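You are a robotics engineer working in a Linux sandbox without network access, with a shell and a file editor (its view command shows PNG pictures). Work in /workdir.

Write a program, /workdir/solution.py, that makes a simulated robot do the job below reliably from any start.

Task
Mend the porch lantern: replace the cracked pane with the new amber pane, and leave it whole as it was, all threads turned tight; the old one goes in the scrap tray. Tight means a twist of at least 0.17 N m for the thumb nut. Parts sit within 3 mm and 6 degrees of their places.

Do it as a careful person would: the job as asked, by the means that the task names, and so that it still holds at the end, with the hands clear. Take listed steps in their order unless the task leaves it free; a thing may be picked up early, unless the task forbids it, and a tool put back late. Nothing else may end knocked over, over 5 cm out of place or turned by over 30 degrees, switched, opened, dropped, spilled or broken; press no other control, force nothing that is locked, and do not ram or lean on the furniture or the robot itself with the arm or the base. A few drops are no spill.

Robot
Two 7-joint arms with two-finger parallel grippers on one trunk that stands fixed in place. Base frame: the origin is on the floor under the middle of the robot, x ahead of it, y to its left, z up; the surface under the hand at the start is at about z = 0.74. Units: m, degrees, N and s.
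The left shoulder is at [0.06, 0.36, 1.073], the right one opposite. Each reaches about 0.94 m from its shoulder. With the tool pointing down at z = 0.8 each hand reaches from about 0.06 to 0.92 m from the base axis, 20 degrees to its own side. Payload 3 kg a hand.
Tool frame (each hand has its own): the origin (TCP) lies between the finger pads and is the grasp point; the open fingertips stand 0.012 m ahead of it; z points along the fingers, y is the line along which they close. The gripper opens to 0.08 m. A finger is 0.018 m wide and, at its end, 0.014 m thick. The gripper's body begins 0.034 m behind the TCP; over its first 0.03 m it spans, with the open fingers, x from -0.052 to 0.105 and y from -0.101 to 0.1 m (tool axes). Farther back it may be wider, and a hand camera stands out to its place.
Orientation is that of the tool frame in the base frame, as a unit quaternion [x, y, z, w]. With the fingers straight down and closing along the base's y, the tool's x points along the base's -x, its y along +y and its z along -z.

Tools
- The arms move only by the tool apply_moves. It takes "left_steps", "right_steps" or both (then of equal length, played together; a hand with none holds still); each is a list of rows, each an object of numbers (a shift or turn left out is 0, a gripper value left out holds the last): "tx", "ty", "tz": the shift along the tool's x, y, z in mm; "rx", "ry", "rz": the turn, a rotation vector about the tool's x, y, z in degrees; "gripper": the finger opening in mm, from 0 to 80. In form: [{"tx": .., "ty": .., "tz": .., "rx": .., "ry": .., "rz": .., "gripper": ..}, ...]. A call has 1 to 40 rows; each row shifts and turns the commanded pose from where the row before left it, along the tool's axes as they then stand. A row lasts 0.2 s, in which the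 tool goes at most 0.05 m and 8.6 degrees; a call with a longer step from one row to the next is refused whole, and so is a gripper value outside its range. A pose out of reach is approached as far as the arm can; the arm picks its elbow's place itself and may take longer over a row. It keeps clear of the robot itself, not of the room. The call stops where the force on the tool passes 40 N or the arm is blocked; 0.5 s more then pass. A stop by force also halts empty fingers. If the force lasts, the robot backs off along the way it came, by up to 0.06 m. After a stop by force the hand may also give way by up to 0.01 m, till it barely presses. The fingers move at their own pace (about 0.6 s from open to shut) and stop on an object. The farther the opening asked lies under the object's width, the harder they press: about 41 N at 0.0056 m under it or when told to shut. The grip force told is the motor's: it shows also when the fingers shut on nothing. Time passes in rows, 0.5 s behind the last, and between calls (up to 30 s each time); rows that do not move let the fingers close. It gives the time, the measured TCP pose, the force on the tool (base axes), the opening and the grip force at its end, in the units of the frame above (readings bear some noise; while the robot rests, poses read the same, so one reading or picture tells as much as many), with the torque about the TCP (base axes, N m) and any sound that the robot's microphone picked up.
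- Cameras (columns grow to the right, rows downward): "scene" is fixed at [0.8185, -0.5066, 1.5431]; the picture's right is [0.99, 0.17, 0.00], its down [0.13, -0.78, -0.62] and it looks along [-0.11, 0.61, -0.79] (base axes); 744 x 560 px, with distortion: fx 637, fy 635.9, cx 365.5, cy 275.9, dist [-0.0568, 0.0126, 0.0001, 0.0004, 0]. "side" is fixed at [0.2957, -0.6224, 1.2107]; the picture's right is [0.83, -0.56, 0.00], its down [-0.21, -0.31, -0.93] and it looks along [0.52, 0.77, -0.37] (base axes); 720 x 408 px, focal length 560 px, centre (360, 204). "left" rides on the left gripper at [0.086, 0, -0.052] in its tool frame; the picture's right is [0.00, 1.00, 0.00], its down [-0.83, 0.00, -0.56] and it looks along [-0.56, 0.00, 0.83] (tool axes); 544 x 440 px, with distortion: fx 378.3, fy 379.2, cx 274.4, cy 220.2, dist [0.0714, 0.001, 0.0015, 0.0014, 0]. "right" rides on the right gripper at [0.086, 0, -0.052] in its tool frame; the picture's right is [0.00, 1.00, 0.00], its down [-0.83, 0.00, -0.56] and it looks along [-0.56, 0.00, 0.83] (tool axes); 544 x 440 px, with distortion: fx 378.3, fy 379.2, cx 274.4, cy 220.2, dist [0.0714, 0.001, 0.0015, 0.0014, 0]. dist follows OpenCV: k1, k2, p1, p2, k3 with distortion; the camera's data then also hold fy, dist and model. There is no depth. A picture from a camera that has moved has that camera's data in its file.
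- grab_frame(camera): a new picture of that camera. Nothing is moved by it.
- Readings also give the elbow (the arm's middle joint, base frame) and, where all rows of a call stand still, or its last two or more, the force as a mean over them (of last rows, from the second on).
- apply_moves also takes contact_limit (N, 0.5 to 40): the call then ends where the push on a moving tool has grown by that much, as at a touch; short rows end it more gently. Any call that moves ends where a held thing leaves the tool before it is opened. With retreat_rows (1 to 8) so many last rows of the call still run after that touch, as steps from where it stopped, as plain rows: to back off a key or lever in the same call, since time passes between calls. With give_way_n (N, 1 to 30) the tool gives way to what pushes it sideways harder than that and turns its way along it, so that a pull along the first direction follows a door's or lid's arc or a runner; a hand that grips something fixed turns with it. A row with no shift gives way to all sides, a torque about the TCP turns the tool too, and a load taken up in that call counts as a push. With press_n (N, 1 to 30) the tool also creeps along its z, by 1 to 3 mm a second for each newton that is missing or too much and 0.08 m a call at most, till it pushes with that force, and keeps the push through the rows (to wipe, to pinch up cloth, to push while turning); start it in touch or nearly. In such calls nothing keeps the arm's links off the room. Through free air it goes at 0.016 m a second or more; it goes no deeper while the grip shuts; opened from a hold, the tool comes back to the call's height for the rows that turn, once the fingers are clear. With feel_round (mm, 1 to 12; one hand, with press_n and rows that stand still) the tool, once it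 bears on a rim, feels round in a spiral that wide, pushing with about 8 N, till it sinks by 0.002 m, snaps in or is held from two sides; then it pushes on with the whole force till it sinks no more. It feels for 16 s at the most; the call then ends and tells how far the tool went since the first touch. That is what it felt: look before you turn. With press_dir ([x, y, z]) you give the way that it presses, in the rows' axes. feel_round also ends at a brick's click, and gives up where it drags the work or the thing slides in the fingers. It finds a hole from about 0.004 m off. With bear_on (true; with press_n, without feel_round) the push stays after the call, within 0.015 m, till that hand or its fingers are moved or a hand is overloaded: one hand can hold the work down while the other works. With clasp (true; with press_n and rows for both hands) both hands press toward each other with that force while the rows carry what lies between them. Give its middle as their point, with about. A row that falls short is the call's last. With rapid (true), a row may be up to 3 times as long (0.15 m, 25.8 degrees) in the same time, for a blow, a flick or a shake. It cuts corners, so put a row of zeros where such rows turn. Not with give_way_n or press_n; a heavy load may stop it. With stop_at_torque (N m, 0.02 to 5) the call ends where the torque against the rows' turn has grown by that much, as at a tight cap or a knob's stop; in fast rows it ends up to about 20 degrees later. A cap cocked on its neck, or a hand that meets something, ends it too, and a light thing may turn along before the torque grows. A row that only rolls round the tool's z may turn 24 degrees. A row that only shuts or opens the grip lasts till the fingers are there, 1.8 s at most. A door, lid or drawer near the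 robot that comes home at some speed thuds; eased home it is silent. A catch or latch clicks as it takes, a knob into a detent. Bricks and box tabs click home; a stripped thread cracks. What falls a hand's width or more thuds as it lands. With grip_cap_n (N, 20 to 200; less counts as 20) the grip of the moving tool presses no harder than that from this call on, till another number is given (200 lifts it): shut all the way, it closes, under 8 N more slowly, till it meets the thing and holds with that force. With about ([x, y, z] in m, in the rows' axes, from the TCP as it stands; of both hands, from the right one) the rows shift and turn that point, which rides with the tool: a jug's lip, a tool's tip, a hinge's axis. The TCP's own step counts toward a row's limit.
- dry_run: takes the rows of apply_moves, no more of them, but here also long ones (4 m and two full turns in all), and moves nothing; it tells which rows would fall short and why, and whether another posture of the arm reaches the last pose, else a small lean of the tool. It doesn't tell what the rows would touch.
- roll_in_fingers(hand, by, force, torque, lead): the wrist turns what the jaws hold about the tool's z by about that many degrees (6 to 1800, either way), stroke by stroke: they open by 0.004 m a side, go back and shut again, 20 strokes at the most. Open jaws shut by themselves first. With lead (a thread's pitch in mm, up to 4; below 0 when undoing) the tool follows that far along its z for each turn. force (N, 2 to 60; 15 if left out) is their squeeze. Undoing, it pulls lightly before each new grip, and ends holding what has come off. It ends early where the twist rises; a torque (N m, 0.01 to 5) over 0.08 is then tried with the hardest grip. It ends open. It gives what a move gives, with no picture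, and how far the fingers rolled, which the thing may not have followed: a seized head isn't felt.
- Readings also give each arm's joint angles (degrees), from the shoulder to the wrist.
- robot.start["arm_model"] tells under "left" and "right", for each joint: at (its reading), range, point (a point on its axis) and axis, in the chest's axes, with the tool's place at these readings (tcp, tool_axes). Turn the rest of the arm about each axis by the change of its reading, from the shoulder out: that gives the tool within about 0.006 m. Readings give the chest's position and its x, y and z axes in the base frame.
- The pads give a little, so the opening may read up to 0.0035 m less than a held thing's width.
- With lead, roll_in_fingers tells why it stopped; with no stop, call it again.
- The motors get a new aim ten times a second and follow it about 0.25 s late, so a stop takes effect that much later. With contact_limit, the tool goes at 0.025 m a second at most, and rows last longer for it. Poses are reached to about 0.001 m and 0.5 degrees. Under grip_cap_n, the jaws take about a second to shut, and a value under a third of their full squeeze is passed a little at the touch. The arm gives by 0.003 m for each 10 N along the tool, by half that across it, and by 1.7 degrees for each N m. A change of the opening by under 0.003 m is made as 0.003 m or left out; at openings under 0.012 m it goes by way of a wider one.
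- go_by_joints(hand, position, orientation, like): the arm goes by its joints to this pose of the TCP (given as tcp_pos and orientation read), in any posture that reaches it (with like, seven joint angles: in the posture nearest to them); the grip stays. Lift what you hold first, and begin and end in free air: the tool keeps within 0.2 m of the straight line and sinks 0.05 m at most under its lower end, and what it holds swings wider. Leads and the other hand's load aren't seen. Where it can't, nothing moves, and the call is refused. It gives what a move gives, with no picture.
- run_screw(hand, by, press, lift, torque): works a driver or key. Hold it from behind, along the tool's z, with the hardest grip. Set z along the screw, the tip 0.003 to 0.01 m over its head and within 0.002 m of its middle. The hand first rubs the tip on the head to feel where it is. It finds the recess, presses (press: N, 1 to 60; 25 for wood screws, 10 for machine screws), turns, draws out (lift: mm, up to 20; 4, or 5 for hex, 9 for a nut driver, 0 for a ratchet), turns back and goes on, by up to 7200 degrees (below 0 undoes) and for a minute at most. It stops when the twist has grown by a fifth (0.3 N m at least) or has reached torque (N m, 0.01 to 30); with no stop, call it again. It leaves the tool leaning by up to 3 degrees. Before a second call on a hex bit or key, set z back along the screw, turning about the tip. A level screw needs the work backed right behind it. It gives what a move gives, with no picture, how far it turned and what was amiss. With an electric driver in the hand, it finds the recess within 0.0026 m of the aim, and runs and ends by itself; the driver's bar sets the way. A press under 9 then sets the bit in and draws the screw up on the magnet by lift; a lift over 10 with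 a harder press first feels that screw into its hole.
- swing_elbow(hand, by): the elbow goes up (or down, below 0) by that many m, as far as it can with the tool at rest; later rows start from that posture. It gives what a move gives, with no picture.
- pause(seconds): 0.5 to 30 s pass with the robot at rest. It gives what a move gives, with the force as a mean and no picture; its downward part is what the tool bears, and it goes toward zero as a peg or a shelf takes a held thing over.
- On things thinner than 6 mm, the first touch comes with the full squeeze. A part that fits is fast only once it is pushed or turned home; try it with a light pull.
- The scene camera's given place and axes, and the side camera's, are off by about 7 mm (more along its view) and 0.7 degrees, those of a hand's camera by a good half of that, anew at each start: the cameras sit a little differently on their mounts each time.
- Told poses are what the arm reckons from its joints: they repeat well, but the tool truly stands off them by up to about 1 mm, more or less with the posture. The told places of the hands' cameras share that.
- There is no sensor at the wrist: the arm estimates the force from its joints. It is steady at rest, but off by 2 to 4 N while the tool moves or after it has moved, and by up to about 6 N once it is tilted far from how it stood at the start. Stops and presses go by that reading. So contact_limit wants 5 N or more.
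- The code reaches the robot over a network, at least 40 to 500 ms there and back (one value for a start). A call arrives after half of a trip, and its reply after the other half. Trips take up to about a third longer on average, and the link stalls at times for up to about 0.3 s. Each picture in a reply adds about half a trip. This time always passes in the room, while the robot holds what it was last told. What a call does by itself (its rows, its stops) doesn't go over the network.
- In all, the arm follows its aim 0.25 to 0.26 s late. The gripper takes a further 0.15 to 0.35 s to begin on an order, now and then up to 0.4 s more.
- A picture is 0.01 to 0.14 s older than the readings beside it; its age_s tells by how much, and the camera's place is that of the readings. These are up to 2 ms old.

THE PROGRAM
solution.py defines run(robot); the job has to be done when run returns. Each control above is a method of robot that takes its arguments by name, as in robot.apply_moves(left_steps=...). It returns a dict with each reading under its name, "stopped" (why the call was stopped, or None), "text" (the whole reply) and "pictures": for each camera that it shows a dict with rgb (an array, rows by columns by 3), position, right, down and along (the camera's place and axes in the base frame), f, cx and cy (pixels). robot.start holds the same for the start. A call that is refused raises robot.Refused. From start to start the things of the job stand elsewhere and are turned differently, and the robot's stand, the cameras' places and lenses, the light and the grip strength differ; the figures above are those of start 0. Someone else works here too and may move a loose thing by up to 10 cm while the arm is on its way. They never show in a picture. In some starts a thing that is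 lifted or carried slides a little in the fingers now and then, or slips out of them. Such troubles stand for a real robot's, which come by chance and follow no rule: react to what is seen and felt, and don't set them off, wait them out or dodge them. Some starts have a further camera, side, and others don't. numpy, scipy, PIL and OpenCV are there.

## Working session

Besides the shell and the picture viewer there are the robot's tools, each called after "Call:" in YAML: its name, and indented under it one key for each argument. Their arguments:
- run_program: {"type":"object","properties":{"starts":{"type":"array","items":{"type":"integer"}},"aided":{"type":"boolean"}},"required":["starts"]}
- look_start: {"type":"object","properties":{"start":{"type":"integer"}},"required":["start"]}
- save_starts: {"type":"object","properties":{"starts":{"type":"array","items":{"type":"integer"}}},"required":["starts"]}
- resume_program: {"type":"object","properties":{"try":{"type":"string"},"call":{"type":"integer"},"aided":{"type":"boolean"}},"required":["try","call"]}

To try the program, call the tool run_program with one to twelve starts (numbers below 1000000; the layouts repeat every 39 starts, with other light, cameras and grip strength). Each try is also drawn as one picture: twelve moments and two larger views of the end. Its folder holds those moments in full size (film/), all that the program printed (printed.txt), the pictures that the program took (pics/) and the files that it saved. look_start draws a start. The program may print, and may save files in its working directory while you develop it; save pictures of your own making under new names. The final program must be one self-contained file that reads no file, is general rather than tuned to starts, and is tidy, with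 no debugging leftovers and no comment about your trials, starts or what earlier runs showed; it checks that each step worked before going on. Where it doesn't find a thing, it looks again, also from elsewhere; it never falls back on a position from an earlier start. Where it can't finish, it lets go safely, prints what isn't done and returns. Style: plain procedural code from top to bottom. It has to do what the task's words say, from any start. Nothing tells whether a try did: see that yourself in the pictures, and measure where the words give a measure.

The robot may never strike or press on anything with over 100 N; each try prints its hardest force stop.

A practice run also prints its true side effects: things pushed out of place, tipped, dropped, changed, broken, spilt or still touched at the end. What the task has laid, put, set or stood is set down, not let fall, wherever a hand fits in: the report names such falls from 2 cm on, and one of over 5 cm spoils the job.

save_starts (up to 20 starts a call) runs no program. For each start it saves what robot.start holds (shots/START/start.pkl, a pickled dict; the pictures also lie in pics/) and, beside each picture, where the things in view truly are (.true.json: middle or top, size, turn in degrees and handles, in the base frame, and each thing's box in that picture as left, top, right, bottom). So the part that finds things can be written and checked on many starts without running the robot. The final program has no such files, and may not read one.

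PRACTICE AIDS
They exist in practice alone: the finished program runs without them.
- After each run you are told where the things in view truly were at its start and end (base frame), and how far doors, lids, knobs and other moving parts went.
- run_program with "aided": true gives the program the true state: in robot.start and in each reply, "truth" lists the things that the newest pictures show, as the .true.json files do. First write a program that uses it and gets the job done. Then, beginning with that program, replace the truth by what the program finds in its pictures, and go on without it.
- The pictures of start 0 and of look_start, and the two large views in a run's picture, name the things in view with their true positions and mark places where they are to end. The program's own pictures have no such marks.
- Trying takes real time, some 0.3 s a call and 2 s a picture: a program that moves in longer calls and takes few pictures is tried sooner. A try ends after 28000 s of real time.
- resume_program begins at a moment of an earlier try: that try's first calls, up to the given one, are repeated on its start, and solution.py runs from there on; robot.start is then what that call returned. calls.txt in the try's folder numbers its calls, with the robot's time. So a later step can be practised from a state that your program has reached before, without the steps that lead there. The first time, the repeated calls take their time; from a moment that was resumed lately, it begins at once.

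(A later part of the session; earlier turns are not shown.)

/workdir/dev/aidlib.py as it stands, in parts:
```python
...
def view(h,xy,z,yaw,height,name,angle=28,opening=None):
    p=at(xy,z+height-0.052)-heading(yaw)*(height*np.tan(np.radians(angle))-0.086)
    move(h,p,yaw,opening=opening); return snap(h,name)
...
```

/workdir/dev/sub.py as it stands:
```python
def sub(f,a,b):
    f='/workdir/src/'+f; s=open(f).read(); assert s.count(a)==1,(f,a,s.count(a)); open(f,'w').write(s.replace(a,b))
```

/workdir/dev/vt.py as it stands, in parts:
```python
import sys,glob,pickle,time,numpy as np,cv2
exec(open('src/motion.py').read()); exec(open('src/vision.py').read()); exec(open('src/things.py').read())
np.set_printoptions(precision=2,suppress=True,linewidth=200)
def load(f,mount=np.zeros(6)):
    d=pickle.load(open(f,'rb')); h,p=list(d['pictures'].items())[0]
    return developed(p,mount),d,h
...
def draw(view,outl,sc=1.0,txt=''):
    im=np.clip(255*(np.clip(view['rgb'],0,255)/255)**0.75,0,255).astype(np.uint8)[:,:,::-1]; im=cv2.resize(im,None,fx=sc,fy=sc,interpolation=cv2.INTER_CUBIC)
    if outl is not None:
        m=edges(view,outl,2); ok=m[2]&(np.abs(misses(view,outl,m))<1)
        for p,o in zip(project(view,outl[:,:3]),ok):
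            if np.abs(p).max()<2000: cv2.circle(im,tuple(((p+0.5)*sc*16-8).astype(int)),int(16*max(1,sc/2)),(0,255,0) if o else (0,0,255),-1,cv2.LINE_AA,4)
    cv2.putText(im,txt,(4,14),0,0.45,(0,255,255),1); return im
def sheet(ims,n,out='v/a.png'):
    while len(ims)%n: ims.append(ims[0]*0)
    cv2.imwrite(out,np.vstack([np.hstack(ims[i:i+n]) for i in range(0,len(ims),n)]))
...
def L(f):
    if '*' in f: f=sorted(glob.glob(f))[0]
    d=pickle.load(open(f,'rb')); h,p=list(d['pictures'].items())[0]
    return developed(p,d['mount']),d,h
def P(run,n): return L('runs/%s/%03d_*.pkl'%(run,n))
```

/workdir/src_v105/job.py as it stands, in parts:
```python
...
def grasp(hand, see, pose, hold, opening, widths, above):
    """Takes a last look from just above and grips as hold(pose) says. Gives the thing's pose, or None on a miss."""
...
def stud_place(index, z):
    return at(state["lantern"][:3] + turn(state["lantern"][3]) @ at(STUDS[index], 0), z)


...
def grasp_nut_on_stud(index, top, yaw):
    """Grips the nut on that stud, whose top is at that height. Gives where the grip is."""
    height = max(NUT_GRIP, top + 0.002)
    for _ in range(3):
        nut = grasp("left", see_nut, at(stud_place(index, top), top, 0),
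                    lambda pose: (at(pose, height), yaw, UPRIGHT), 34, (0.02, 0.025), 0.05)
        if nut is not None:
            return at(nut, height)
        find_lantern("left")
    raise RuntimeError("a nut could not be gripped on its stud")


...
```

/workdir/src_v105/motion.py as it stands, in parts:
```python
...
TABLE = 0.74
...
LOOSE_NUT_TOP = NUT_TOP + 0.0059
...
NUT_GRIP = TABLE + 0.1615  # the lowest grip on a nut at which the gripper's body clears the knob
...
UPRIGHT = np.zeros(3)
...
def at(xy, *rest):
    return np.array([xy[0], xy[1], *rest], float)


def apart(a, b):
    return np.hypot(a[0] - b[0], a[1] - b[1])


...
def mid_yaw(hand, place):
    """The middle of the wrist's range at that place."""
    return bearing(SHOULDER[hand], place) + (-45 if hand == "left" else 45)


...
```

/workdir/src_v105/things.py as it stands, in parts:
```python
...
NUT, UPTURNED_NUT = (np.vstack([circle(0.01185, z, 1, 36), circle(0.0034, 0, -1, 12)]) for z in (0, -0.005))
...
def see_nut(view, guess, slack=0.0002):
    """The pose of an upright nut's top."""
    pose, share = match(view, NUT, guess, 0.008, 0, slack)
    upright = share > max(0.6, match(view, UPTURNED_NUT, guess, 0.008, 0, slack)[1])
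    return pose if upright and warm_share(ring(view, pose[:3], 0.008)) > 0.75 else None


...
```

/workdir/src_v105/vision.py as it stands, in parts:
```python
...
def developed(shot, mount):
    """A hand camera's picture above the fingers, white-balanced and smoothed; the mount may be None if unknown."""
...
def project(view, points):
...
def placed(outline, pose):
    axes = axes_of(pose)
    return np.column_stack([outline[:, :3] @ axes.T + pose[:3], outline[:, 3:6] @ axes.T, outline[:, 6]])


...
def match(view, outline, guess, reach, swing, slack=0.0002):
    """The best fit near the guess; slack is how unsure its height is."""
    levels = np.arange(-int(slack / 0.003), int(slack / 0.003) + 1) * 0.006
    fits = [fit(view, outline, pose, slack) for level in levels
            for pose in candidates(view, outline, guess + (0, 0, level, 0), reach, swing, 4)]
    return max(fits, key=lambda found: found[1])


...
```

View /workdir/v/a.png

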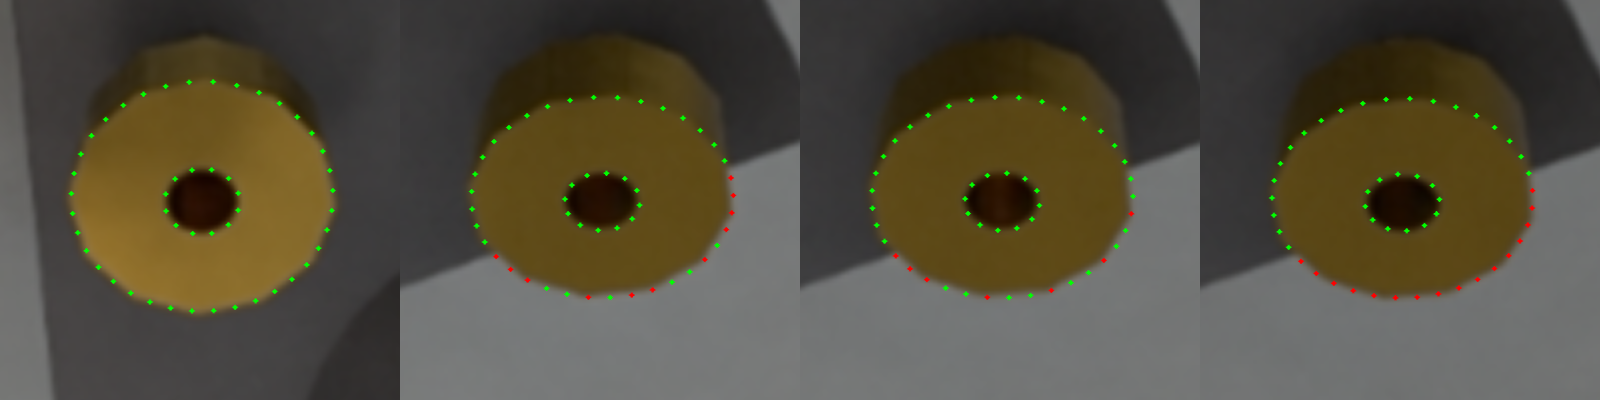

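```bash
cd /workdir && nproc && cat > dev/nutq.py <<'E'
exec(open('dev/vt.py').read())
import re
part,N=int(sys.argv[1]),int(sys.argv[2]); rows=[]
def dim(v):
    return dict(v, rgb=v["rgb"] - 0.6 * v["rgb"].min(axis=2, keepdims=True))
runs=sorted(glob.glob('runs/103_*')+glob.glob('runs/099_*')+glob.glob('runs/096_*')+glob.glob('runs/104_*'))[part::N]
for r in runs:
    log=open(r+'/log.txt').read()
    for m in re.finditer(r'see_nut #(\d+) (None|\[(\S+) (\S+) (\S+) )',log):
        n=int(m[1]); f=glob.glob(r+'/%03d_*.pkl'%n)[0]; v,d,h=L(f); kind=f.split('/')[-1][4:-4]
        if m[2]=='None':
            if kind!='centre_nut': rows.append((f,kind,None)); continue
            g=at(d['left_tcp_pos'],TABLE+0.014,0)
        else: g=np.array([float(m[3]),float(m[4]),float(m[5]),0])
        g=g+(0.001,-0.001,0,0)
        o=[]
        for w in (v,dim(v)):
            p,s=match(w,NUT,g,0.008,0); s2=match(w,UPTURNED_NUT,g,0.008,0)[1]; o+=[s,s2,p]
        rows.append((f,kind,m[2]!='None',o[0],o[1],o[3],o[4],apart(o[2],o[5])*1000))
pickle.dump(rows,open('/tmp/nq%d.pkl'%part,'wb'))
E
time (for i in 0 1; do OMP_NUM_THREADS=1 python dev/nutq.py $i 2 & done; wait)
cat > /tmp/a.py <<'E'
import pickle,numpy as np
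rows=pickle.load(open('/tmp/nq0.pkl','rb'))+pickle.load(open('/tmp/nq1.pkl','rb'))
np.set_printoptions(precision=2,suppress=True,linewidth=200)
print([r[0][5:] for r in rows if r[2] is None])
for k in sorted({r[1] for r in rows}):
    T=np.array([r[3:] for r in rows if r[1]==k and r[2]])
    if len(T): 
        T=np.column_stack([T[:,0],T[:,0]-T[:,1],T[:,2],T[:,2]-T[:,3],T[:,4]])
        print(k,len(T)); print(np.percentile(T,[0,2,50,100],axis=0))
for r in rows:
    if r[2] is False: print(r[0][5:],np.array(r[3:]))
E
python /tmp/a.py
```

```text
2
[]
centre_nut 79
[[0.77 0.33 0.75 0.31 0.  ]
 [0.78 0.37 0.75 0.34 0.01]
 [1.   0.6  1.   0.58 0.01]
 [1.   0.69 1.   0.65 0.06]]
grasp_nut_on_stud 493
[[ 0.67 -0.02  0.62  0.27  0.  ]
 [ 0.81  0.17  0.79  0.42  0.  ]
 [ 0.96  0.58  0.96  0.56  0.02]
 [ 1.    0.71  1.    0.69  0.38]]
sits_on_stud 74
[[0.88 0.44 0.83 0.42 0.  ]
 [0.88 0.47 0.84 0.44 0.  ]
 [1.   0.58 1.   0.58 0.01]
 [1.   0.67 1.   0.69 0.03]]
tighten 74
[[0.88 0.44 0.83 0.42 0.  ]
 [0.92 0.48 0.91 0.46 0.  ]
 [1.   0.56 1.   0.56 0.01]
 [1.   0.67 1.   0.65 0.05]]
096_start214/116_centre_nut.pkl [0.19 0.27 0.21 0.25 2.99]
096_start214/120_centre_nut.pkl [0.77 0.79 0.77 0.79 0.02]
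real	2m27.005s
user	4m35.211s
sys	0m0.410s
```

```bash
cd /workdir && cat > /tmp/b.py <<'E'
exec(open('dev/vt.py').read())
import json,re
from PIL import Image
def J(run,n,h='left',mount=np.zeros(6)):
    d=json.load(open('runs/%s/pics/%03d_%s.json'%(run,n,h))); d['rgb']=np.array(Image.open('runs/%s/pics/%03d_%s.png'%(run,n,h)).convert('RGB'))
    return developed(d,mount)
rows=pickle.load(open('/tmp/nq0.pkl','rb'))+pickle.load(open('/tmp/nq1.pkl','rb'))
rows=[r for r in rows if r[2]]
pick=sorted(rows,key=lambda r:r[3]-r[4])[:6]+sorted(rows,key=lambda r:r[5])[:6]
cases=[('251 %d'%n,J('106_start251',n),np.array([0.396,0.148,LOOSE_NUT_TOP,0])) for n in (511,517,523)]
for r in pick:
    f=r[0]; n=int(f.split('/')[-1][:3]); m=re.search(r'see_nut #%d \[(\S+) (\S+) (\S+) '%n,open(f.rsplit('/',1)[0]+'/log.txt').read())
    cases.append((f[9:26],L(f)[0],np.array([float(m[1]),float(m[2]),float(m[3]),0])))
ims=[]
for name,v,g in cases:
    o=[]
    for k in (0,0.3,0.45,0.6):
        w=dict(v, rgb=v["rgb"] - k * v["rgb"].min(axis=2, keepdims=True))
        p,s=match(w,NUT,g,0.008,0); o+=['%.2f/%.2f'%(s,match(w,UPTURNED_NUT,g,0.008,0)[1])]
    print(name,*o)
    im=draw(w,placed(NUT,p),3); c=(project(v,p[None,:3])[0]*3).astype(int); im=cv2.copyMakeBorder(im,150,150,150,150,0)
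    ims.append(im[c[1]:c[1]+300,c[0]:c[0]+300])
sheet(ims,5)
E
python /tmp/b.py
```

```text
251 511 0.81/0.65 0.98/0.62 1.00/0.54 1.00/0.50
251 517 0.69/0.62 0.98/0.60 1.00/0.52 1.00/0.48
251 523 0.75/0.67 0.98/0.65 0.98/0.54 1.00/0.46
start240/091_gras 0.81/0.69 0.90/0.65 0.92/0.65 0.94/0.52
start243/099_gras 0.77/0.69 0.98/0.58 1.00/0.50 1.00/0.48
start223/041_gras 0.88/0.75 0.94/0.67 0.94/0.56 0.94/0.52
start214/044_gras 0.90/0.73 0.90/0.73 0.90/0.67 0.90/0.65
start214/095_gras 0.79/0.65 0.88/0.67 0.90/0.65 0.90/0.60
start234/093_gras 0.73/0.42 0.96/0.60 0.98/0.52 1.00/0.48
start244/086_gras 0.81/0.29 0.75/0.35 0.67/0.35 0.60/0.38
start244/114_gras 0.88/0.29 0.79/0.33 0.79/0.31 0.75/0.42
start238/087_gras 0.73/0.33 0.73/0.31 0.73/0.33 0.73/0.31
start214/099_gras 0.77/0.35 0.77/0.35 0.77/0.38 0.77/0.38
start214/107_cent 0.79/0.40 0.77/0.40 0.75/0.38 0.77/0.38
start214/124_cent 0.77/0.42 0.77/0.40 0.77/0.40 0.75/0.40
```

View /workdir/v/a.png

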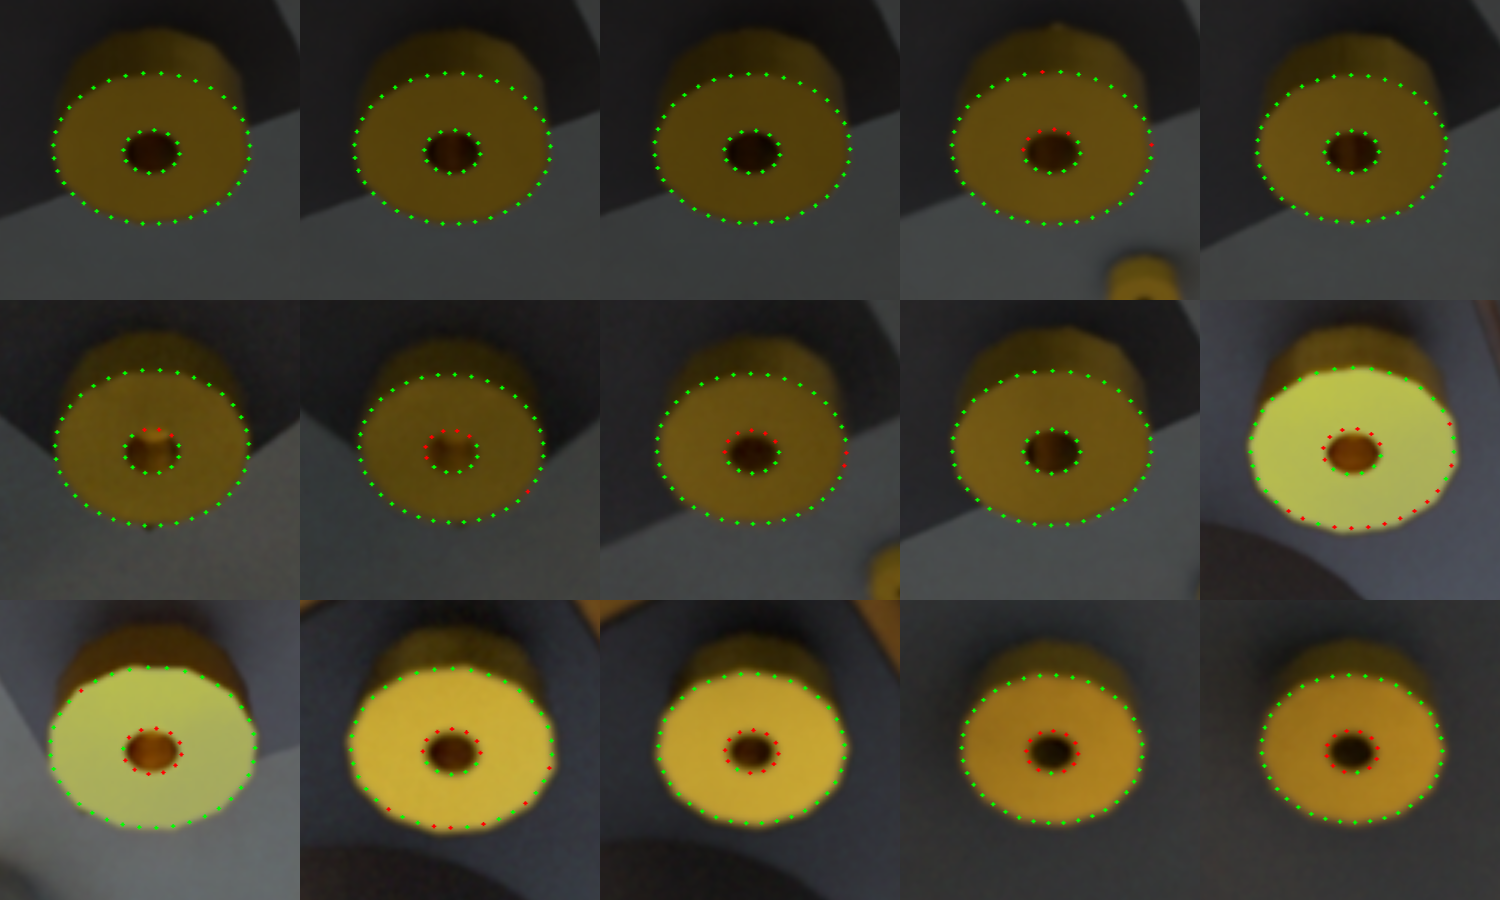

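```bash
cd /workdir && cat > /tmp/c.py <<'E'
exec(open('dev/sub.py').read())
sub('things.py','''    """The pose of an upright nut's top."""
    pose, share = match(view, NUT, guess, 0.008, 0, slack)
    upright = share > max(0.6, match(view, UPTURNED_NUT, guess, 0.008, 0, slack)[1])
''','''    """The pose of an upright nut's top. Grey is dimmed, so that a nut in shade stands out from a pale table."""
    dimmed = dict(view, rgb=view["rgb"] - 0.35 * view["rgb"].min(axis=2, keepdims=True))
    pose, share = match(dimmed, NUT, guess, 0.008, 0, slack)
    upright = share > max(0.6, match(dimmed, UPTURNED_NUT, guess, 0.008, 0, slack)[1])
''')
sub('job.py','''    """Grips the nut on that stud, whose top is at that height. Gives where the grip is."""
    height = max(NUT_GRIP, top + 0.002)
    for _ in range(3):
        nut = grasp("left", see_nut, at(stud_place(index, top), top, 0),
                    lambda pose: (at(pose, height), yaw, UPRIGHT), 34, (0.02, 0.025), 0.05)
''','''    """Grips the nut on that stud, whose top is at that height, if need be from another side. Gives where the grip is."""
    height, inward = max(NUT_GRIP, top + 0.002), np.sign(mid_yaw("left", stud_place(index, 0)) - yaw)
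    for aside in (0, 0, 60, 120):
        nut = grasp("left", see_nut, at(stud_place(index, top), top, 0),
                    lambda pose: (at(pose, height), yaw + inward * aside, UPRIGHT), 34, (0.02, 0.025), 0.05)
''')
E
python /tmp/c.py && ./build.sh dev/wrap.py && python - <<'E'
exec(open('dev/vt.py').read())
import json
from PIL import Image
for n in (511,517,523):
    d=json.load(open('runs/106_start251/pics/%03d_left.json'%n)); d['rgb']=np.array(Image.open('runs/106_start251/pics/%03d_left.png'%n).convert('RGB'))
    v=developed(d,np.zeros(6)); print(see_nut(v,np.array([0.396,0.145,LOOSE_NUT_TOP,0])), v['rgb'].dtype)
E
```

```text
1748 solution.py
[ 0.4   0.15  0.9  55.93] float32
[ 0.4   0.15  0.9  37.62] float32
[ 0.4   0.15  0.9  -5.89] float32
```

Call:
run_program:
  starts: [259,260,261,262,263,264,265,266,267,268,269,270]

```text
start 259: the program ran to its end; ended at 1387 s after 781 calls; force stops 0; side effects: none; picture: runs/107_start259/film.png
truly, at the start (base frame, m): amber pane middle [0.587, 0.176, 0.807], turned 33.0 degrees; amber pane middle [0.678, -0.001, 0.817], turned 0.0 degrees; amber pane middle [0.678, 0.091, 0.817], turned -180.0 degrees; lantern roof middle [0.678, 0.045, 0.905], turned -90.0 degrees; thumb nut middle [0.632, 0.091, 0.889], turned -90.0 degrees; thumb nut middle [0.724, -0.001, 0.889], turned -90.0 degrees; cracked pane middle [0.632, 0.045, 0.817], turned -90.0 degrees; scrap tray top [0.708, -0.19, 0.744], turned -90.0 degrees; pane stand middle [0.585, 0.178, 0.755], turned 33.0 degrees; lantern frame middle [0.678, 0.045, 0.815], turned -90.0 degrees; pine blank middle [0.698, 0.333, 0.749], turned 0.0 degrees; aluminum fence middle [0.698, 0.417, 0.766], turned 0.0 degrees; scrap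 tray middle [0.708, -0.19, 0.752], turned -90.0 degrees; stop peg middle [0.658, 0.468, 0.767], turned -90.0 degrees
truly, at the end (base frame, m): amber pane middle [0.632, 0.044, 0.817], turned 90.0 degrees; amber pane middle [0.679, -0.002, 0.817], turned 0.0 degrees; lantern roof middle [0.678, 0.044, 0.905], turned -90.0 degrees; thumb nut middle [0.632, 0.09, 0.889], turned 58.0 degrees; thumb nut middle [0.725, -0.001, 0.889], turned 26.0 degrees; cracked pane middle [0.725, -0.192, 0.745], turned 90.0 degrees; scrap tray top [0.708, -0.19, 0.744], turned -90.0 degrees
The lantern is mended.
clock 1386.6 pics 128 cpu 64

start 260: the program ran to its end; ended at 1316 s after 764 calls; force stops 0; side effects: none; picture: runs/107_start260/film.png
truly, at the start (base frame, m): amber pane middle [0.711, 0.171, 0.807], turned 23.0 degrees; amber pane middle [0.678, -0.051, 0.817], turned 0.0 degrees; amber pane middle [0.678, 0.041, 0.817], turned -180.0 degrees; lantern roof middle [0.678, -0.005, 0.905], turned -90.0 degrees; thumb nut middle [0.632, 0.041, 0.889], turned -90.0 degrees; thumb nut middle [0.724, -0.051, 0.889], turned -90.0 degrees; cracked pane middle [0.632, -0.005, 0.817], turned -90.0 degrees; scrap tray top [0.708, -0.24, 0.744], turned -90.0 degrees; scrap tray middle [0.708, -0.24, 0.752], turned -90.0 degrees; lantern frame middle [0.678, -0.005, 0.815], turned -90.0 degrees; aluminum fence middle [0.698, 0.367, 0.766], turned 0.0 degrees; pine blank middle [0.698, 0.283, 0.749], turned 0.0 degrees; stop peg middle [0.658, 0.418, 0.767], turned -90.0 degrees; pane stand middle [0.71, 0.174, 0.755], turned 23.0 degrees; peg holder middle [0.698, 0.39, 0.75], turned -90.0 degrees; stop peg middle [0.738, 0.418, 0.767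], turned -90.0 degrees
truly, at the end (base frame, m): amber pane middle [0.631, -0.004, 0.817], turned 90.0 degrees; amber pane middle [0.678, -0.05, 0.817], turned 0.0 degrees; amber pane middle [0.724, -0.004, 0.817], turned 90.0 degrees; lantern roof middle [0.678, -0.004, 0.905], turned -90.0 degrees; thumb nut middle [0.632, 0.042, 0.889], turned 100.0 degrees; thumb nut middle [0.724, -0.05, 0.889], turned 37.0 degrees; cracked pane middle [0.725, -0.242, 0.745], turned 90.0 degrees; scrap tray top [0.708, -0.24, 0.744], turned -90.0 degrees; star knob middle [0.57, 0.495, 0.752], turned 90.0 degrees
The lantern is mended.
clock 1316.1 pics 121 cpu 62

start 261: the program ran to its end; ended at 1703 s after 864 calls; force stops 0; side effects: none; picture: runs/107_start261/film.png
truly, at the start (base frame, m): amber pane middle [0.71, 0.124, 0.807], turned -14.0 degrees; amber pane middle [0.728, -0.101, 0.817], turned 0.0 degrees; amber pane middle [0.728, -0.009, 0.817], turned -180.0 degrees; lantern roof middle [0.728, -0.055, 0.905], turned -90.0 degrees; thumb nut middle [0.682, -0.009, 0.889], turned -90.0 degrees; thumb nut middle [0.774, -0.101, 0.889], turned -90.0 degrees; cracked pane middle [0.682, -0.055, 0.817], turned -90.0 degrees; scrap tray top [0.758, -0.29, 0.744], turned -90.0 degrees; pane stand middle [0.711, 0.127, 0.755], turned -14.0 degrees; lantern frame middle [0.728, -0.055, 0.815], turned -90.0 degrees; pine blank middle [0.748, 0.233, 0.749], turned 0.0 degrees; aluminum fence middle [0.748, 0.317, 0.766], turned 0.0 degrees; stop peg middle [0.708, 0.368, 0.767], turned -90.0 degrees; scrap tray middle [0.758, -0.29, 0.752], turned -90.0 degrees; peg holder middle [0.748, 0.34, 0.75], turned -90.0 degrees
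truly, at the end (base frame, m): amber pane middle [0.683, -0.055, 0.817], turned 91.0 degrees; amber pane middle [0.729, -0.1, 0.817], turned 1.0 degrees; lantern roof middle [0.729, -0.055, 0.905], turned -90.0 degrees; thumb nut middle [0.682, -0.009, 0.889], turned 75.0 degrees; thumb nut middle [0.775, -0.1, 0.889], turned -179.0 degrees; cracked pane middle [0.775, -0.292, 0.745], turned 90.0 degrees; scrap tray top [0.758, -0.29, 0.744], turned -90.0 degrees
A part has slipped out of the left hand.
The lantern is mended.
clock 1702.6 pics 143 cpu 66

start 262: the program ran to its end; ended at 1532 s after 842 calls; force stops 0; side effects: none; picture: runs/107_start262/film.png
truly, at the start (base frame, m): amber pane middle [0.606, 0.276, 0.807], turned -26.0 degrees; amber pane middle [0.678, 0.049, 0.817], turned 0.0 degrees; amber pane middle [0.724, 0.095, 0.817], turned 90.0 degrees; amber pane middle [0.678, 0.141, 0.817], turned -180.0 degrees; lantern roof middle [0.678, 0.095, 0.905], turned -90.0 degrees; thumb nut middle [0.632, 0.141, 0.889], turned -90.0 degrees; thumb nut middle [0.724, 0.049, 0.889], turned -90.0 degrees; cracked pane middle [0.632, 0.095, 0.817], turned -90.0 degrees; scrap tray top [0.708, -0.14, 0.744], turned -90.0 degrees; scrap tray middle [0.708, -0.14, 0.752], turned -90.0 degrees; pane stand middle [0.607, 0.279, 0.755], turned -26.0 degrees; pine blank middle [0.698, 0.383, 0.749], turned 0.0 degrees; aluminum fence middle [0.698, 0.467, 0.766], turned 0.0 degrees; stop peg middle [0.658, 0.518, 0.767], turned -90.0 degrees; lantern frame middle [0.678, 0.095, 0.815], turned -90.0 degrees
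truly, at the end (base frame, m): amber pane middle [0.631, 0.095, 0.817], turned 90.0 degrees; amber pane middle [0.678, 0.049, 0.817], turned 0.0 degrees; amber pane middle [0.723, 0.097, 0.817], turned 90.0 degrees; lantern roof middle [0.678, 0.095, 0.905], turned -90.0 degrees; thumb nut middle [0.631, 0.142, 0.889], turned 63.0 degrees; thumb nut middle [0.724, 0.05, 0.889], turned 95.0 degrees; cracked pane middle [0.725, -0.139, 0.745], turned 90.0 degrees; scrap tray top [0.708, -0.14, 0.744], turned -90.0 degrees; star knob middle [0.57, 0.595, 0.752], turned 90.0 degrees; stop peg middle [0.658, 0.518, 0.767], turned -90.0 degrees
A part has slipped out of the left hand.
A part has slipped out of the left hand.
The lantern is mended.
clock 1531.4 pics 141 cpu 67

start 263: the program ran to its end; ended at 1223 s after 727 calls; force stops 0; side effects: none; picture: runs/107_start263/film.png
truly, at the start (base frame, m): amber pane middle [0.689, 0.236, 0.807], turned 6.0 degrees; amber pane middle [0.728, 0.049, 0.817], turned 0.0 degrees; amber pane middle [0.728, 0.141, 0.817], turned -180.0 degrees; lantern roof middle [0.728, 0.095, 0.905], turned -90.0 degrees; thumb nut middle [0.682, 0.141, 0.889], turned -90.0 degrees; thumb nut middle [0.774, 0.049, 0.889], turned -90.0 degrees; cracked pane middle [0.682, 0.095, 0.817], turned -90.0 degrees; scrap tray top [0.758, -0.14, 0.744], turned -90.0 degrees; pane stand middle [0.689, 0.239, 0.755], turned 6.0 degrees; lantern frame middle [0.728, 0.095, 0.815], turned -90.0 degrees
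truly, at the end (base frame, m): amber pane middle [0.681, 0.095, 0.817], turned 90.0 degrees; lantern roof middle [0.728, 0.095, 0.905], turned -90.0 degrees; thumb nut middle [0.682, 0.141, 0.889], turned 103.0 degrees; thumb nut middle [0.773, 0.049, 0.889], turned 96.0 degrees; cracked pane middle [0.775, -0.142, 0.745], turned 90.0 degrees; scrap tray top [0.758, -0.14, 0.744], turned -90.0 degrees; star knob middle [0.62, 0.595, 0.752], turned 90.0 degrees
The lantern is mended.
clock 1223.4 pics 123 cpu 65

start 264: the program ran to its end; ended at 417 s after 208 calls; force stops 0; side effects: lantern frame tipped; lantern frame was pushed out of place; picture: runs/107_start264/film.png
truly, at the start (base frame, m): amber pane middle [0.785, 0.244, 0.807], turned 36.0 degrees; amber pane middle [0.728, 0.049, 0.817], turned 0.0 degrees; amber pane middle [0.728, 0.141, 0.817], turned -180.0 degrees; lantern roof middle [0.728, 0.095, 0.905], turned -90.0 degrees; thumb nut middle [0.682, 0.141, 0.889], turned -90.0 degrees; thumb nut middle [0.774, 0.049, 0.889], turned -90.0 degrees; cracked pane middle [0.682, 0.095, 0.817], turned -90.0 degrees; scrap tray top [0.758, -0.14, 0.744], turned -90.0 degrees
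truly, at the end (base frame, m): amber pane middle [0.785, 0.244, 0.807], turned 36.0 degrees; amber pane middle [0.544, 0.139, 0.802], turned -93.0 degrees; amber pane middle [0.59, 0.131, 0.848], turned -8.0 degrees; lantern roof middle [0.601, 0.218, 0.805], turned 82.0 degrees; thumb nut middle [0.485, 0.31, 0.751], turned -180.0 degrees; thumb nut middle [0.554, 0.21, 0.759], turned 81.0 degrees; cracked pane middle [0.636, 0.126, 0.802], turned 87.0 degrees; scrap tray top [0.758, -0.14, 0.744], turned -90.0 degrees; star knob middle [0.62, 0.595, 0.752], turned 90.0 degrees
A part has slipped out of the left hand.
Stopped, as the lantern is not to be seen. Not done: take nuts off, take roof off, scrap old pane, fit new pane, put roof on, put nuts on, put lantern back
clock 416.8 pics 51 cpu 32

start 265: the program ran to its end; ended at 1398 s after 772 calls; force stops 0; side effects: none; picture: runs/107_start265/film.png
truly, at the start (base frame, m): amber pane middle [0.627, 0.17, 0.807], turned -24.0 degrees; amber pane middle [0.728, -0.001, 0.817], turned 0.0 degrees; amber pane middle [0.728, 0.091, 0.817], turned -180.0 degrees; lantern roof middle [0.728, 0.045, 0.905], turned -90.0 degrees; thumb nut middle [0.682, 0.091, 0.889], turned -90.0 degrees; thumb nut middle [0.774, -0.001, 0.889], turned -90.0 degrees; cracked pane middle [0.682, 0.045, 0.817], turned -90.0 degrees; scrap tray top [0.758, -0.19, 0.744], turned -90.0 degrees; pane stand middle [0.629, 0.173, 0.755], turned -24.0 degrees; pine blank middle [0.748, 0.333, 0.749], turned 0.0 degrees; aluminum fence middle [0.748, 0.417, 0.766], turned 0.0 degrees; lantern frame middle [0.728, 0.045, 0.815], turned -90.0 degrees; stop peg middle [0.708, 0.468, 0.767], turned -90.0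 degrees
truly, at the end (base frame, m): amber pane middle [0.682, 0.045, 0.817], turned 90.0 degrees; amber pane middle [0.729, -0.001, 0.817], turned 0.0 degrees; lantern roof middle [0.729, 0.045, 0.905], turned -90.0 degrees; thumb nut middle [0.682, 0.091, 0.889], turned 93.0 degrees; thumb nut middle [0.775, -0.001, 0.889], turned 104.0 degrees; cracked pane middle [0.776, -0.189, 0.745], turned 90.0 degrees; scrap tray top [0.758, -0.19, 0.744], turned -90.0 degrees; star knob middle [0.62, 0.545, 0.752], turned 90.0 degrees
The lantern is mended.
clock 1397.4 pics 125 cpu 63

start 266: the program ran to its end; ended at 1582 s after 774 calls; force stops 0; side effects: none; picture: runs/107_start266/film.png
truly, at the start (base frame, m): amber pane middle [0.699, 0.286, 0.807], turned -31.0 degrees; amber pane middle [0.678, 0.099, 0.817], turned 0.0 degrees; amber pane middle [0.678, 0.191, 0.817], turned -180.0 degrees; lantern roof middle [0.678, 0.145, 0.905], turned -90.0 degrees; thumb nut middle [0.632, 0.191, 0.889], turned -90.0 degrees; thumb nut middle [0.724, 0.099, 0.889], turned -90.0 degrees; cracked pane middle [0.632, 0.145, 0.817], turned -90.0 degrees; scrap tray top [0.708, -0.09, 0.744], turned -90.0 degrees; scrap tray middle [0.708, -0.09, 0.752], turned -90.0 degrees; lantern frame middle [0.678, 0.145, 0.815], turned -90.0 degrees; lantern leaflet middle [0.933, 0.001, 0.873], turned -87.0 degrees
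truly, at the end (base frame, m): amber pane middle [0.631, 0.145, 0.817], turned 90.0 degrees; amber pane middle [0.677, 0.099, 0.817], turned 1.0 degrees; amber pane middle [0.676, 0.192, 0.817], turned -180.0 degrees; lantern roof middle [0.677, 0.145, 0.905], turned -90.0 degrees; thumb nut middle [0.631, 0.191, 0.889], turned 68.0 degrees; thumb nut middle [0.723, 0.1, 0.889], turned 71.0 degrees; cracked pane middle [0.725, -0.091, 0.745], turned 90.0 degrees; scrap tray top [0.708, -0.09, 0.744], turned -90.0 degrees; stop peg middle [0.658, 0.568, 0.767], turned -90.0 degrees; aluminum fence middle [0.698, 0.517, 0.766], turned 0.0 degrees
The lantern is mended.
clock 1582.2 pics 127 cpu 63

start 267: the program ran to its end; ended at 1564 s after 820 calls; force stops 0; side effects: none; picture: runs/107_start267/film.png
truly, at the start (base frame, m): amber pane middle [0.801, 0.108, 0.807], turned 5.0 degrees; amber pane middle [0.678, -0.051, 0.817], turned 0.0 degrees; amber pane middle [0.678, 0.041, 0.817], turned -180.0 degrees; lantern roof middle [0.678, -0.005, 0.905], turned -90.0 degrees; thumb nut middle [0.632, 0.041, 0.889], turned -90.0 degrees; thumb nut middle [0.724, -0.051, 0.889], turned -90.0 degrees; cracked pane middle [0.632, -0.005, 0.817], turned -90.0 degrees; scrap tray top [0.708, -0.24, 0.744], turned -90.0 degrees; scrap tray middle [0.708, -0.24, 0.752], turned -90.0 degrees; pine blank middle [0.698, 0.283, 0.749], turned 0.0 degrees; aluminum fence middle [0.698, 0.367, 0.766], turned 0.0 degrees; lantern frame middle [0.678, -0.005, 0.815], turned -90.0 degrees; stop peg middle [0.658, 0.418, 0.767], turned -90.0 degrees
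truly, at the end (base frame, m): amber pane middle [0.631, -0.005, 0.817], turned 90.0 degrees; amber pane middle [0.678, -0.052, 0.817], turned 0.0 degrees; lantern roof middle [0.678, -0.005, 0.905], turned -90.0 degrees; thumb nut middle [0.631, 0.041, 0.889], turned 74.0 degrees; thumb nut middle [0.723, -0.051, 0.889], turned 66.0 degrees; cracked pane middle [0.725, -0.242, 0.745], turned 90.0 degrees; scrap tray top [0.708, -0.24, 0.744], turned -90.0 degrees; star knob middle [0.57, 0.495, 0.752], turned 90.0 degrees
The lantern is mended.
clock 1563.6 pics 133 cpu 67

start 268: the program ran to its end; ended at 1556 s after 834 calls; force stops 0; side effects: none; picture: runs/107_start268/film.png
truly, at the start (base frame, m): amber pane middle [0.766, 0.199, 0.807], turned -31.0 degrees; amber pane middle [0.678, -0.001, 0.817], turned 0.0 degrees; amber pane middle [0.678, 0.091, 0.817], turned -180.0 degrees; lantern roof middle [0.678, 0.045, 0.905], turned -90.0 degrees; thumb nut middle [0.632, 0.091, 0.889], turned -90.0 degrees; thumb nut middle [0.724, -0.001, 0.889], turned -90.0 degrees; cracked pane middle [0.632, 0.045, 0.817], turned -90.0 degrees; scrap tray top [0.708, -0.19, 0.744], turned -90.0 degrees; scrap tray middle [0.708, -0.19, 0.752], turned -90.0 degrees; lantern frame middle [0.678, 0.045, 0.815], turned -90.0 degrees; pine blank middle [0.698, 0.333, 0.749], turned 0.0 degrees; aluminum fence middle [0.698, 0.417, 0.766], turned 0.0 degrees; stop peg middle [0.658, 0.468, 0.767], turned -90.0 degrees
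truly, at the end (base frame, m): amber pane middle [0.631, 0.044, 0.817], turned 90.0 degrees; amber pane middle [0.678, -0.001, 0.817], turned 0.0 degrees; lantern roof middle [0.678, 0.045, 0.905], turned -90.0 degrees; thumb nut middle [0.631, 0.091, 0.889], turned 92.0 degrees; thumb nut middle [0.724, -0.001, 0.889], turned 40.0 degrees; cracked pane middle [0.726, -0.191, 0.745], turned 90.0 degrees; scrap tray top [0.709, -0.19, 0.744], turned -90.0 degrees; star knob middle [0.57, 0.545, 0.752], turned 90.0 degrees; stop peg middle [0.658, 0.468, 0.767], turned -90.0 degrees
The lantern is mended.
clock 1555.9 pics 134 cpu 67

start 269: the program ran to its end; ended at 2076 s after 1219 calls; force stops 0; side effects: none; picture: runs/107_start269/film.png
truly, at the start (base frame, m): amber pane middle [0.809, 0.222, 0.807], turned 13.0 degrees; amber pane middle [0.678, -0.001, 0.817], turned 0.0 degrees; amber pane middle [0.678, 0.091, 0.817], turned -180.0 degrees; lantern roof middle [0.678, 0.045, 0.905], turned -90.0 degrees; thumb nut middle [0.632, 0.091, 0.889], turned -90.0 degrees; thumb nut middle [0.724, -0.001, 0.889], turned -90.0 degrees; cracked pane middle [0.632, 0.045, 0.817], turned -90.0 degrees; scrap tray top [0.708, -0.19, 0.744], turned -90.0 degrees; aluminum fence middle [0.698, 0.417, 0.766], turned 0.0 degrees; pine blank middle [0.698, 0.333, 0.749], turned 0.0 degrees; stop peg middle [0.658, 0.468, 0.767], turned -90.0 degrees; scrap tray middle [0.708, -0.19, 0.752], turned -90.0 degrees; peg holder middle [0.698, 0.44, 0.75], turned -90.0 degrees; stop peg middle [0.738, 0.468, 0.767], turned -90.0 degrees; lantern frame middle [0.678, 0.045, 0.815], turned -90.0 degrees; star knob middle [0.57, 0.545, 0.752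], turned 90.0 degrees
truly, at the end (base frame, m): amber pane middle [0.632, 0.045, 0.817], turned 90.0 degrees; amber pane middle [0.678, 0.091, 0.817], turned 180.0 degrees; lantern roof middle [0.678, 0.045, 0.905], turned -90.0 degrees; thumb nut middle [0.632, 0.092, 0.889], turned 117.0 degrees; thumb nut middle [0.723, -0.001, 0.889], turned 70.0 degrees; cracked pane middle [0.725, -0.192, 0.745], turned 90.0 degrees; scrap tray top [0.708, -0.19, 0.744], turned -90.0 degrees; star knob middle [0.57, 0.545, 0.752], turned 90.0 degrees
A part has slipped out of the left hand.
A part has slipped out of the left hand.
A part has slipped out of the left hand.
A part has slipped out of the left hand.
A part has slipped out of the left hand.
The lantern is mended.
clock 2076.2 pics 213 cpu 79

start 270: the program ran to its end; ended at 243 s after 130 calls; force stops 0; side effects: lantern frame was pushed out of place; picture: runs/107_start270/film.png
truly, at the start (base frame, m): amber pane middle [0.731, 0.168, 0.807], turned 5.0 degrees; amber pane middle [0.728, -0.051, 0.817], turned 0.0 degrees; amber pane middle [0.728, 0.041, 0.817], turned -180.0 degrees; lantern roof middle [0.728, -0.005, 0.905], turned -90.0 degrees; thumb nut middle [0.682, 0.041, 0.889], turned -90.0 degrees; thumb nut middle [0.774, -0.051, 0.889], turned -90.0 degrees; cracked pane middle [0.682, -0.005, 0.817], turned -90.0 degrees; scrap tray top [0.758, -0.24, 0.744], turned -90.0 degrees; pane stand middle [0.731, 0.171, 0.755], turned 5.0 degrees; pine blank middle [0.748, 0.283, 0.749], turned 0.0 degrees; aluminum fence middle [0.748, 0.367, 0.766], turned 0.0 degrees; scrap tray middle [0.758, -0.24, 0.752], turned -90.0 degrees; stop peg middle [0.708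, 0.418, 0.767], turned -90.0 degrees; lantern frame middle [0.728, -0.005, 0.815], turned -90.0 degrees; peg holder middle [0.748, 0.39, 0.75], turned -90.0 degrees
truly, at the end (base frame, m): amber pane middle [0.731, 0.168, 0.807], turned 5.0 degrees; amber pane middle [0.492, -0.07, 0.817], turned 0.0 degrees; lantern roof middle [0.492, -0.024, 0.905], turned -90.0 degrees; thumb nut middle [0.446, 0.022, 0.889], turned -90.0 degrees; thumb nut middle [0.538, -0.071, 0.889], turned -90.0 degrees; cracked pane middle [0.446, -0.024, 0.817], turned -90.0 degrees; scrap tray top [0.758, -0.24, 0.744], turned -90.0 degrees; star knob middle [0.62, 0.495, 0.752], turned 90.0 degrees
Stopped, as the lantern could not be moved. Not done: bring lantern near, find cracked pane, take nuts off, take roof off, scrap old pane, fit new pane, put roof on, put nuts on, put lantern back
clock 242.5 pics 26 cpu 52
```

```bash
cd /workdir; echo 270; cut -c1-160 runs/107_start270/log.txt | grep -v straighten | head -50; echo 264; cut -c1-170 runs/107_start264/log.txt | grep -v straighten | sed -n '/take_nuts_off/,$p' | head -70
```

```text
270
> bring_lantern_near t0
 see_roof #1 [0.7246 0.0003 0.8780 0.0802] q0.81
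 see_roof #2 [0.7248 0.0010 0.8782 -0.0555] q0.85
 > calibrate t13 left
  see_roof #3 [0.7247 0.0008 0.8784 -0.0361] q0.78
  solve_mount #9 ([-0.0038 0.0028 0.0018 0.2182 -0.5665 -0.0101],[0.7276 -0.0047 0.8780 -0.2230])
 free_place #10 [0.4926 -0.0247]
 > move_lantern t52 [0.4926 -0.0247 0.8780 -0.2230]
  see_roof #11 [0.7253 -0.0087 0.8781 0.3358] q0.83
  see_roof #12 [0.7316 -0.0073 0.8780 0.3732] q0.68
  grasp ok t74 [0.7312 -0.0071 0.9158] w0.0328
  see_roof #13 [0.4882 -0.0265 0.8779 -0.4941] q0.77
  see_roof #14 None q0.59
  grasp MISS t93 [0.4883 -0.0255 0.9655] w0.0637
  see_roof #15 [0.4883 -0.0266 0.8779 -0.4788] q0.77
  see_roof #16 None q0.53
  grasp MISS t105 [0.4882 -0.0263 0.9648] w0.0637
  see_roof #17 [0.4871 -0.0267 0.8781 -0.5845] q0.79
  see_roof #18 [0.4936 -0.0232 0.8774 -0.4188] q0.63
  grasp ok t127 [0.4928 -0.0230 0.9161] w0.0329
  see_roof #19 [0.4898 -0.0286 0.8778 -0.6705] q0.78
  see_roof #20 [0.4947 -0.0225 0.8774 -0.8828] q0.73
  grasp ok t153 [0.4945 -0.0224 0.9152] w0.0329
  see_roof #21 [0.4891 -0.0272 0.8776 0.0910] q0.78
  see_roof #22 [0.4946 -0.0230 0.8776 -0.1987] q0.71
  grasp ok t178 [0.4939 -0.0226 0.9148] w0.0328
  see_roof #23 [0.4914 -0.0282 0.8776 -0.5207] q0.77
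  see_roof #24 [0.4962 -0.0208 0.8782 -0.7595] q0.71
  grasp ok t203 [0.4968 -0.0209 0.9159] w0.0329
  see_roof #25 [0.4891 -0.0298 0.8780 -0.1543] q0.76
  see_roof #26 [0.4940 -0.0239 0.8773 -0.4161] q0.71
  grasp ok t228 [0.4939 -0.0237 0.9149] w0.0328
> withdraw t234
264
> take_nuts_off t184
 see_roof #33 [0.4902 0.0750 0.8779 -180.2] q0.90
 free_place #34 [0.4826 0.3100]
 > unscrew t189 0
  see_nut #35 [0.5367 0.0290 0.8960 5.8] q0.44
  grasp ok t202 [0.5369 0.0284 0.9021] w0.0227
  spin 60 of 60 Tz -0.030 > -0.110 Fz 8.0
  > lantern_turn t207
   see_roof #36 [0.4903 0.0748 0.8780 -180.4] q0.91
  lantern_turn #36 -0.2055
  see_nut #37 [0.5363 0.0284 0.8960 -1.2306] q0.35
  grasp ok t230 [0.5369 0.0283 0.9021] w0.0218
  > run_nut t230 [0.5363 0.0284 0.9015] 1960
  run_nut #37 [0.5363 0.0284 0.9035]
  > lift_nut_off t296 [0.5363 0.0284 0.9035]
   ! t314 l [0.5367 0.0292 0.9292] y65 w0.0 the held thing left the tool; the commanded pose is 
 > clear_roof t314
  see_roof #38 [0.4877 0.0727 0.8781 -177.4] q0.89
  see_nuts_on #39 ([0.5245 0.0209 0.8910],[0.4393 0.1175 0.8910])
  see_nuts_on #40 ([0.5239 0.0196 0.8910],[0.4386 0.1165 0.8910])
  see_nuts_on #41 ([0.4390 0.1168 0.8910],[0.5221 0.0198 0.8910])
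  free_place #42 [0.4826 0.3100]
  see_nuts_on #43 ([0.5209 0.0216 0.8910])
  grasp ok t353 [0.5213 0.0219 0.9019] w0.0138
   ! t372 l [0.4821 0.3097 0.7610] y0 w0.0138 the force on the tool changed by as much as was aske
  set_down #43 True
  see_roof #44 None q0.40
  see_roof #45 None q0.61
  see_roof #46 None q0.49
  see_roof #47 None q0.57
  see_roof #48 None q0.52
  see_roof #49 None q0.50
  see_roof #50 None q0.47
  see_roof #51 None q0.45
> withdraw t407
```

```bash
cd /workdir && awk '$2>335 && $2<380' runs/107_start264/calls.txt; sed -n '/clear_roof/,$p' runs/107_start264/log.txt | grep straighten; ls runs/107_start264/film; cat > /tmp/b.py <<'E'
exec(open('dev/vt.py').read())
ims=[]
for n in (38,39,41,42,43,44):
    v,d,h=P('107_start264',n); ims.append(draw(v,None,1,str(n))); print(n,d['clock'],d['left_tcp_pos'],np.round(d['left_joint angles']))
sheet(ims,3)
E
python /tmp/b.py
```

```text
167 336.6 s apply_moves
168 336.9 s grab_frame
169 344.0 s apply_moves
170 344.3 s grab_frame
171 345.4 s apply_moves
172 346.3 s apply_moves
173 347.3 s apply_moves
174 348.3 s apply_moves
175 349.2 s apply_moves
176 351.6 s apply_moves
177 352.9 s apply_moves
178 354.1 s apply_moves
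179 361.1 s apply_moves
180 368.8 s apply_moves
181 371.5 s apply_moves
182 372.9 s apply_moves
183 374.3 s apply_moves
184 375.8 s apply_moves
185 377.9 s apply_moves
186 378.2 s grab_frame
  straighten l 4.2s [ 93  32 -62 118  37  52  75] [ 42   8  -7 115   1  57  98] [  0.   0. 101.] 
  straighten l 3.4s [ 40 -46  17 141  12  84  51] [ 61 -44   2 141   1  83  62] [ 0.  0. -0.] 
  straighten l 3.7s [ 50 -46 -24 138 -18  86  34] [ 15 -41   0 139   0  82  15] [-0.  0. -0.] 
 straighten r 3.6s [ 29 -21 -52 125 -18  70 -15] [-29 -13   0 125   0  67 -29] [0. 0. 0.] 
00_0s.png
01_23s.png
02_54s.png
03_71s.png
04_100s.png
05_125s.png
06_159s.png
07_189s.png
08_244s.png
09_291s.png
10_369s.png
11_417s.png
38 321.2 [0.4864, 0.0753, 0.9966] [ 39.  -1.  -5. 131.  -0.  49.  34.]
39 323.1 [0.4938, 0.0724, 1.0462] [ 38.  -3.  -5. 126.  -0.  58.  34.]
41 330.7 [0.4808, 0.0726, 1.0456] [  41.   -5.   -6.  128.   -1.   56. -145.]
42 336.6 [0.3901, 0.3095, 1.0878] [  5. -40.   3. 153.   2.  67.   7.]
43 344.0 [0.5236, 0.0207, 0.9602] [  37.   12.   -1.  120.    0.   48. -195.]
44 377.9 [0.4826, 0.0713, 0.995] [ 33.  -1.   2. 131.  -0.  50.  34.]
```

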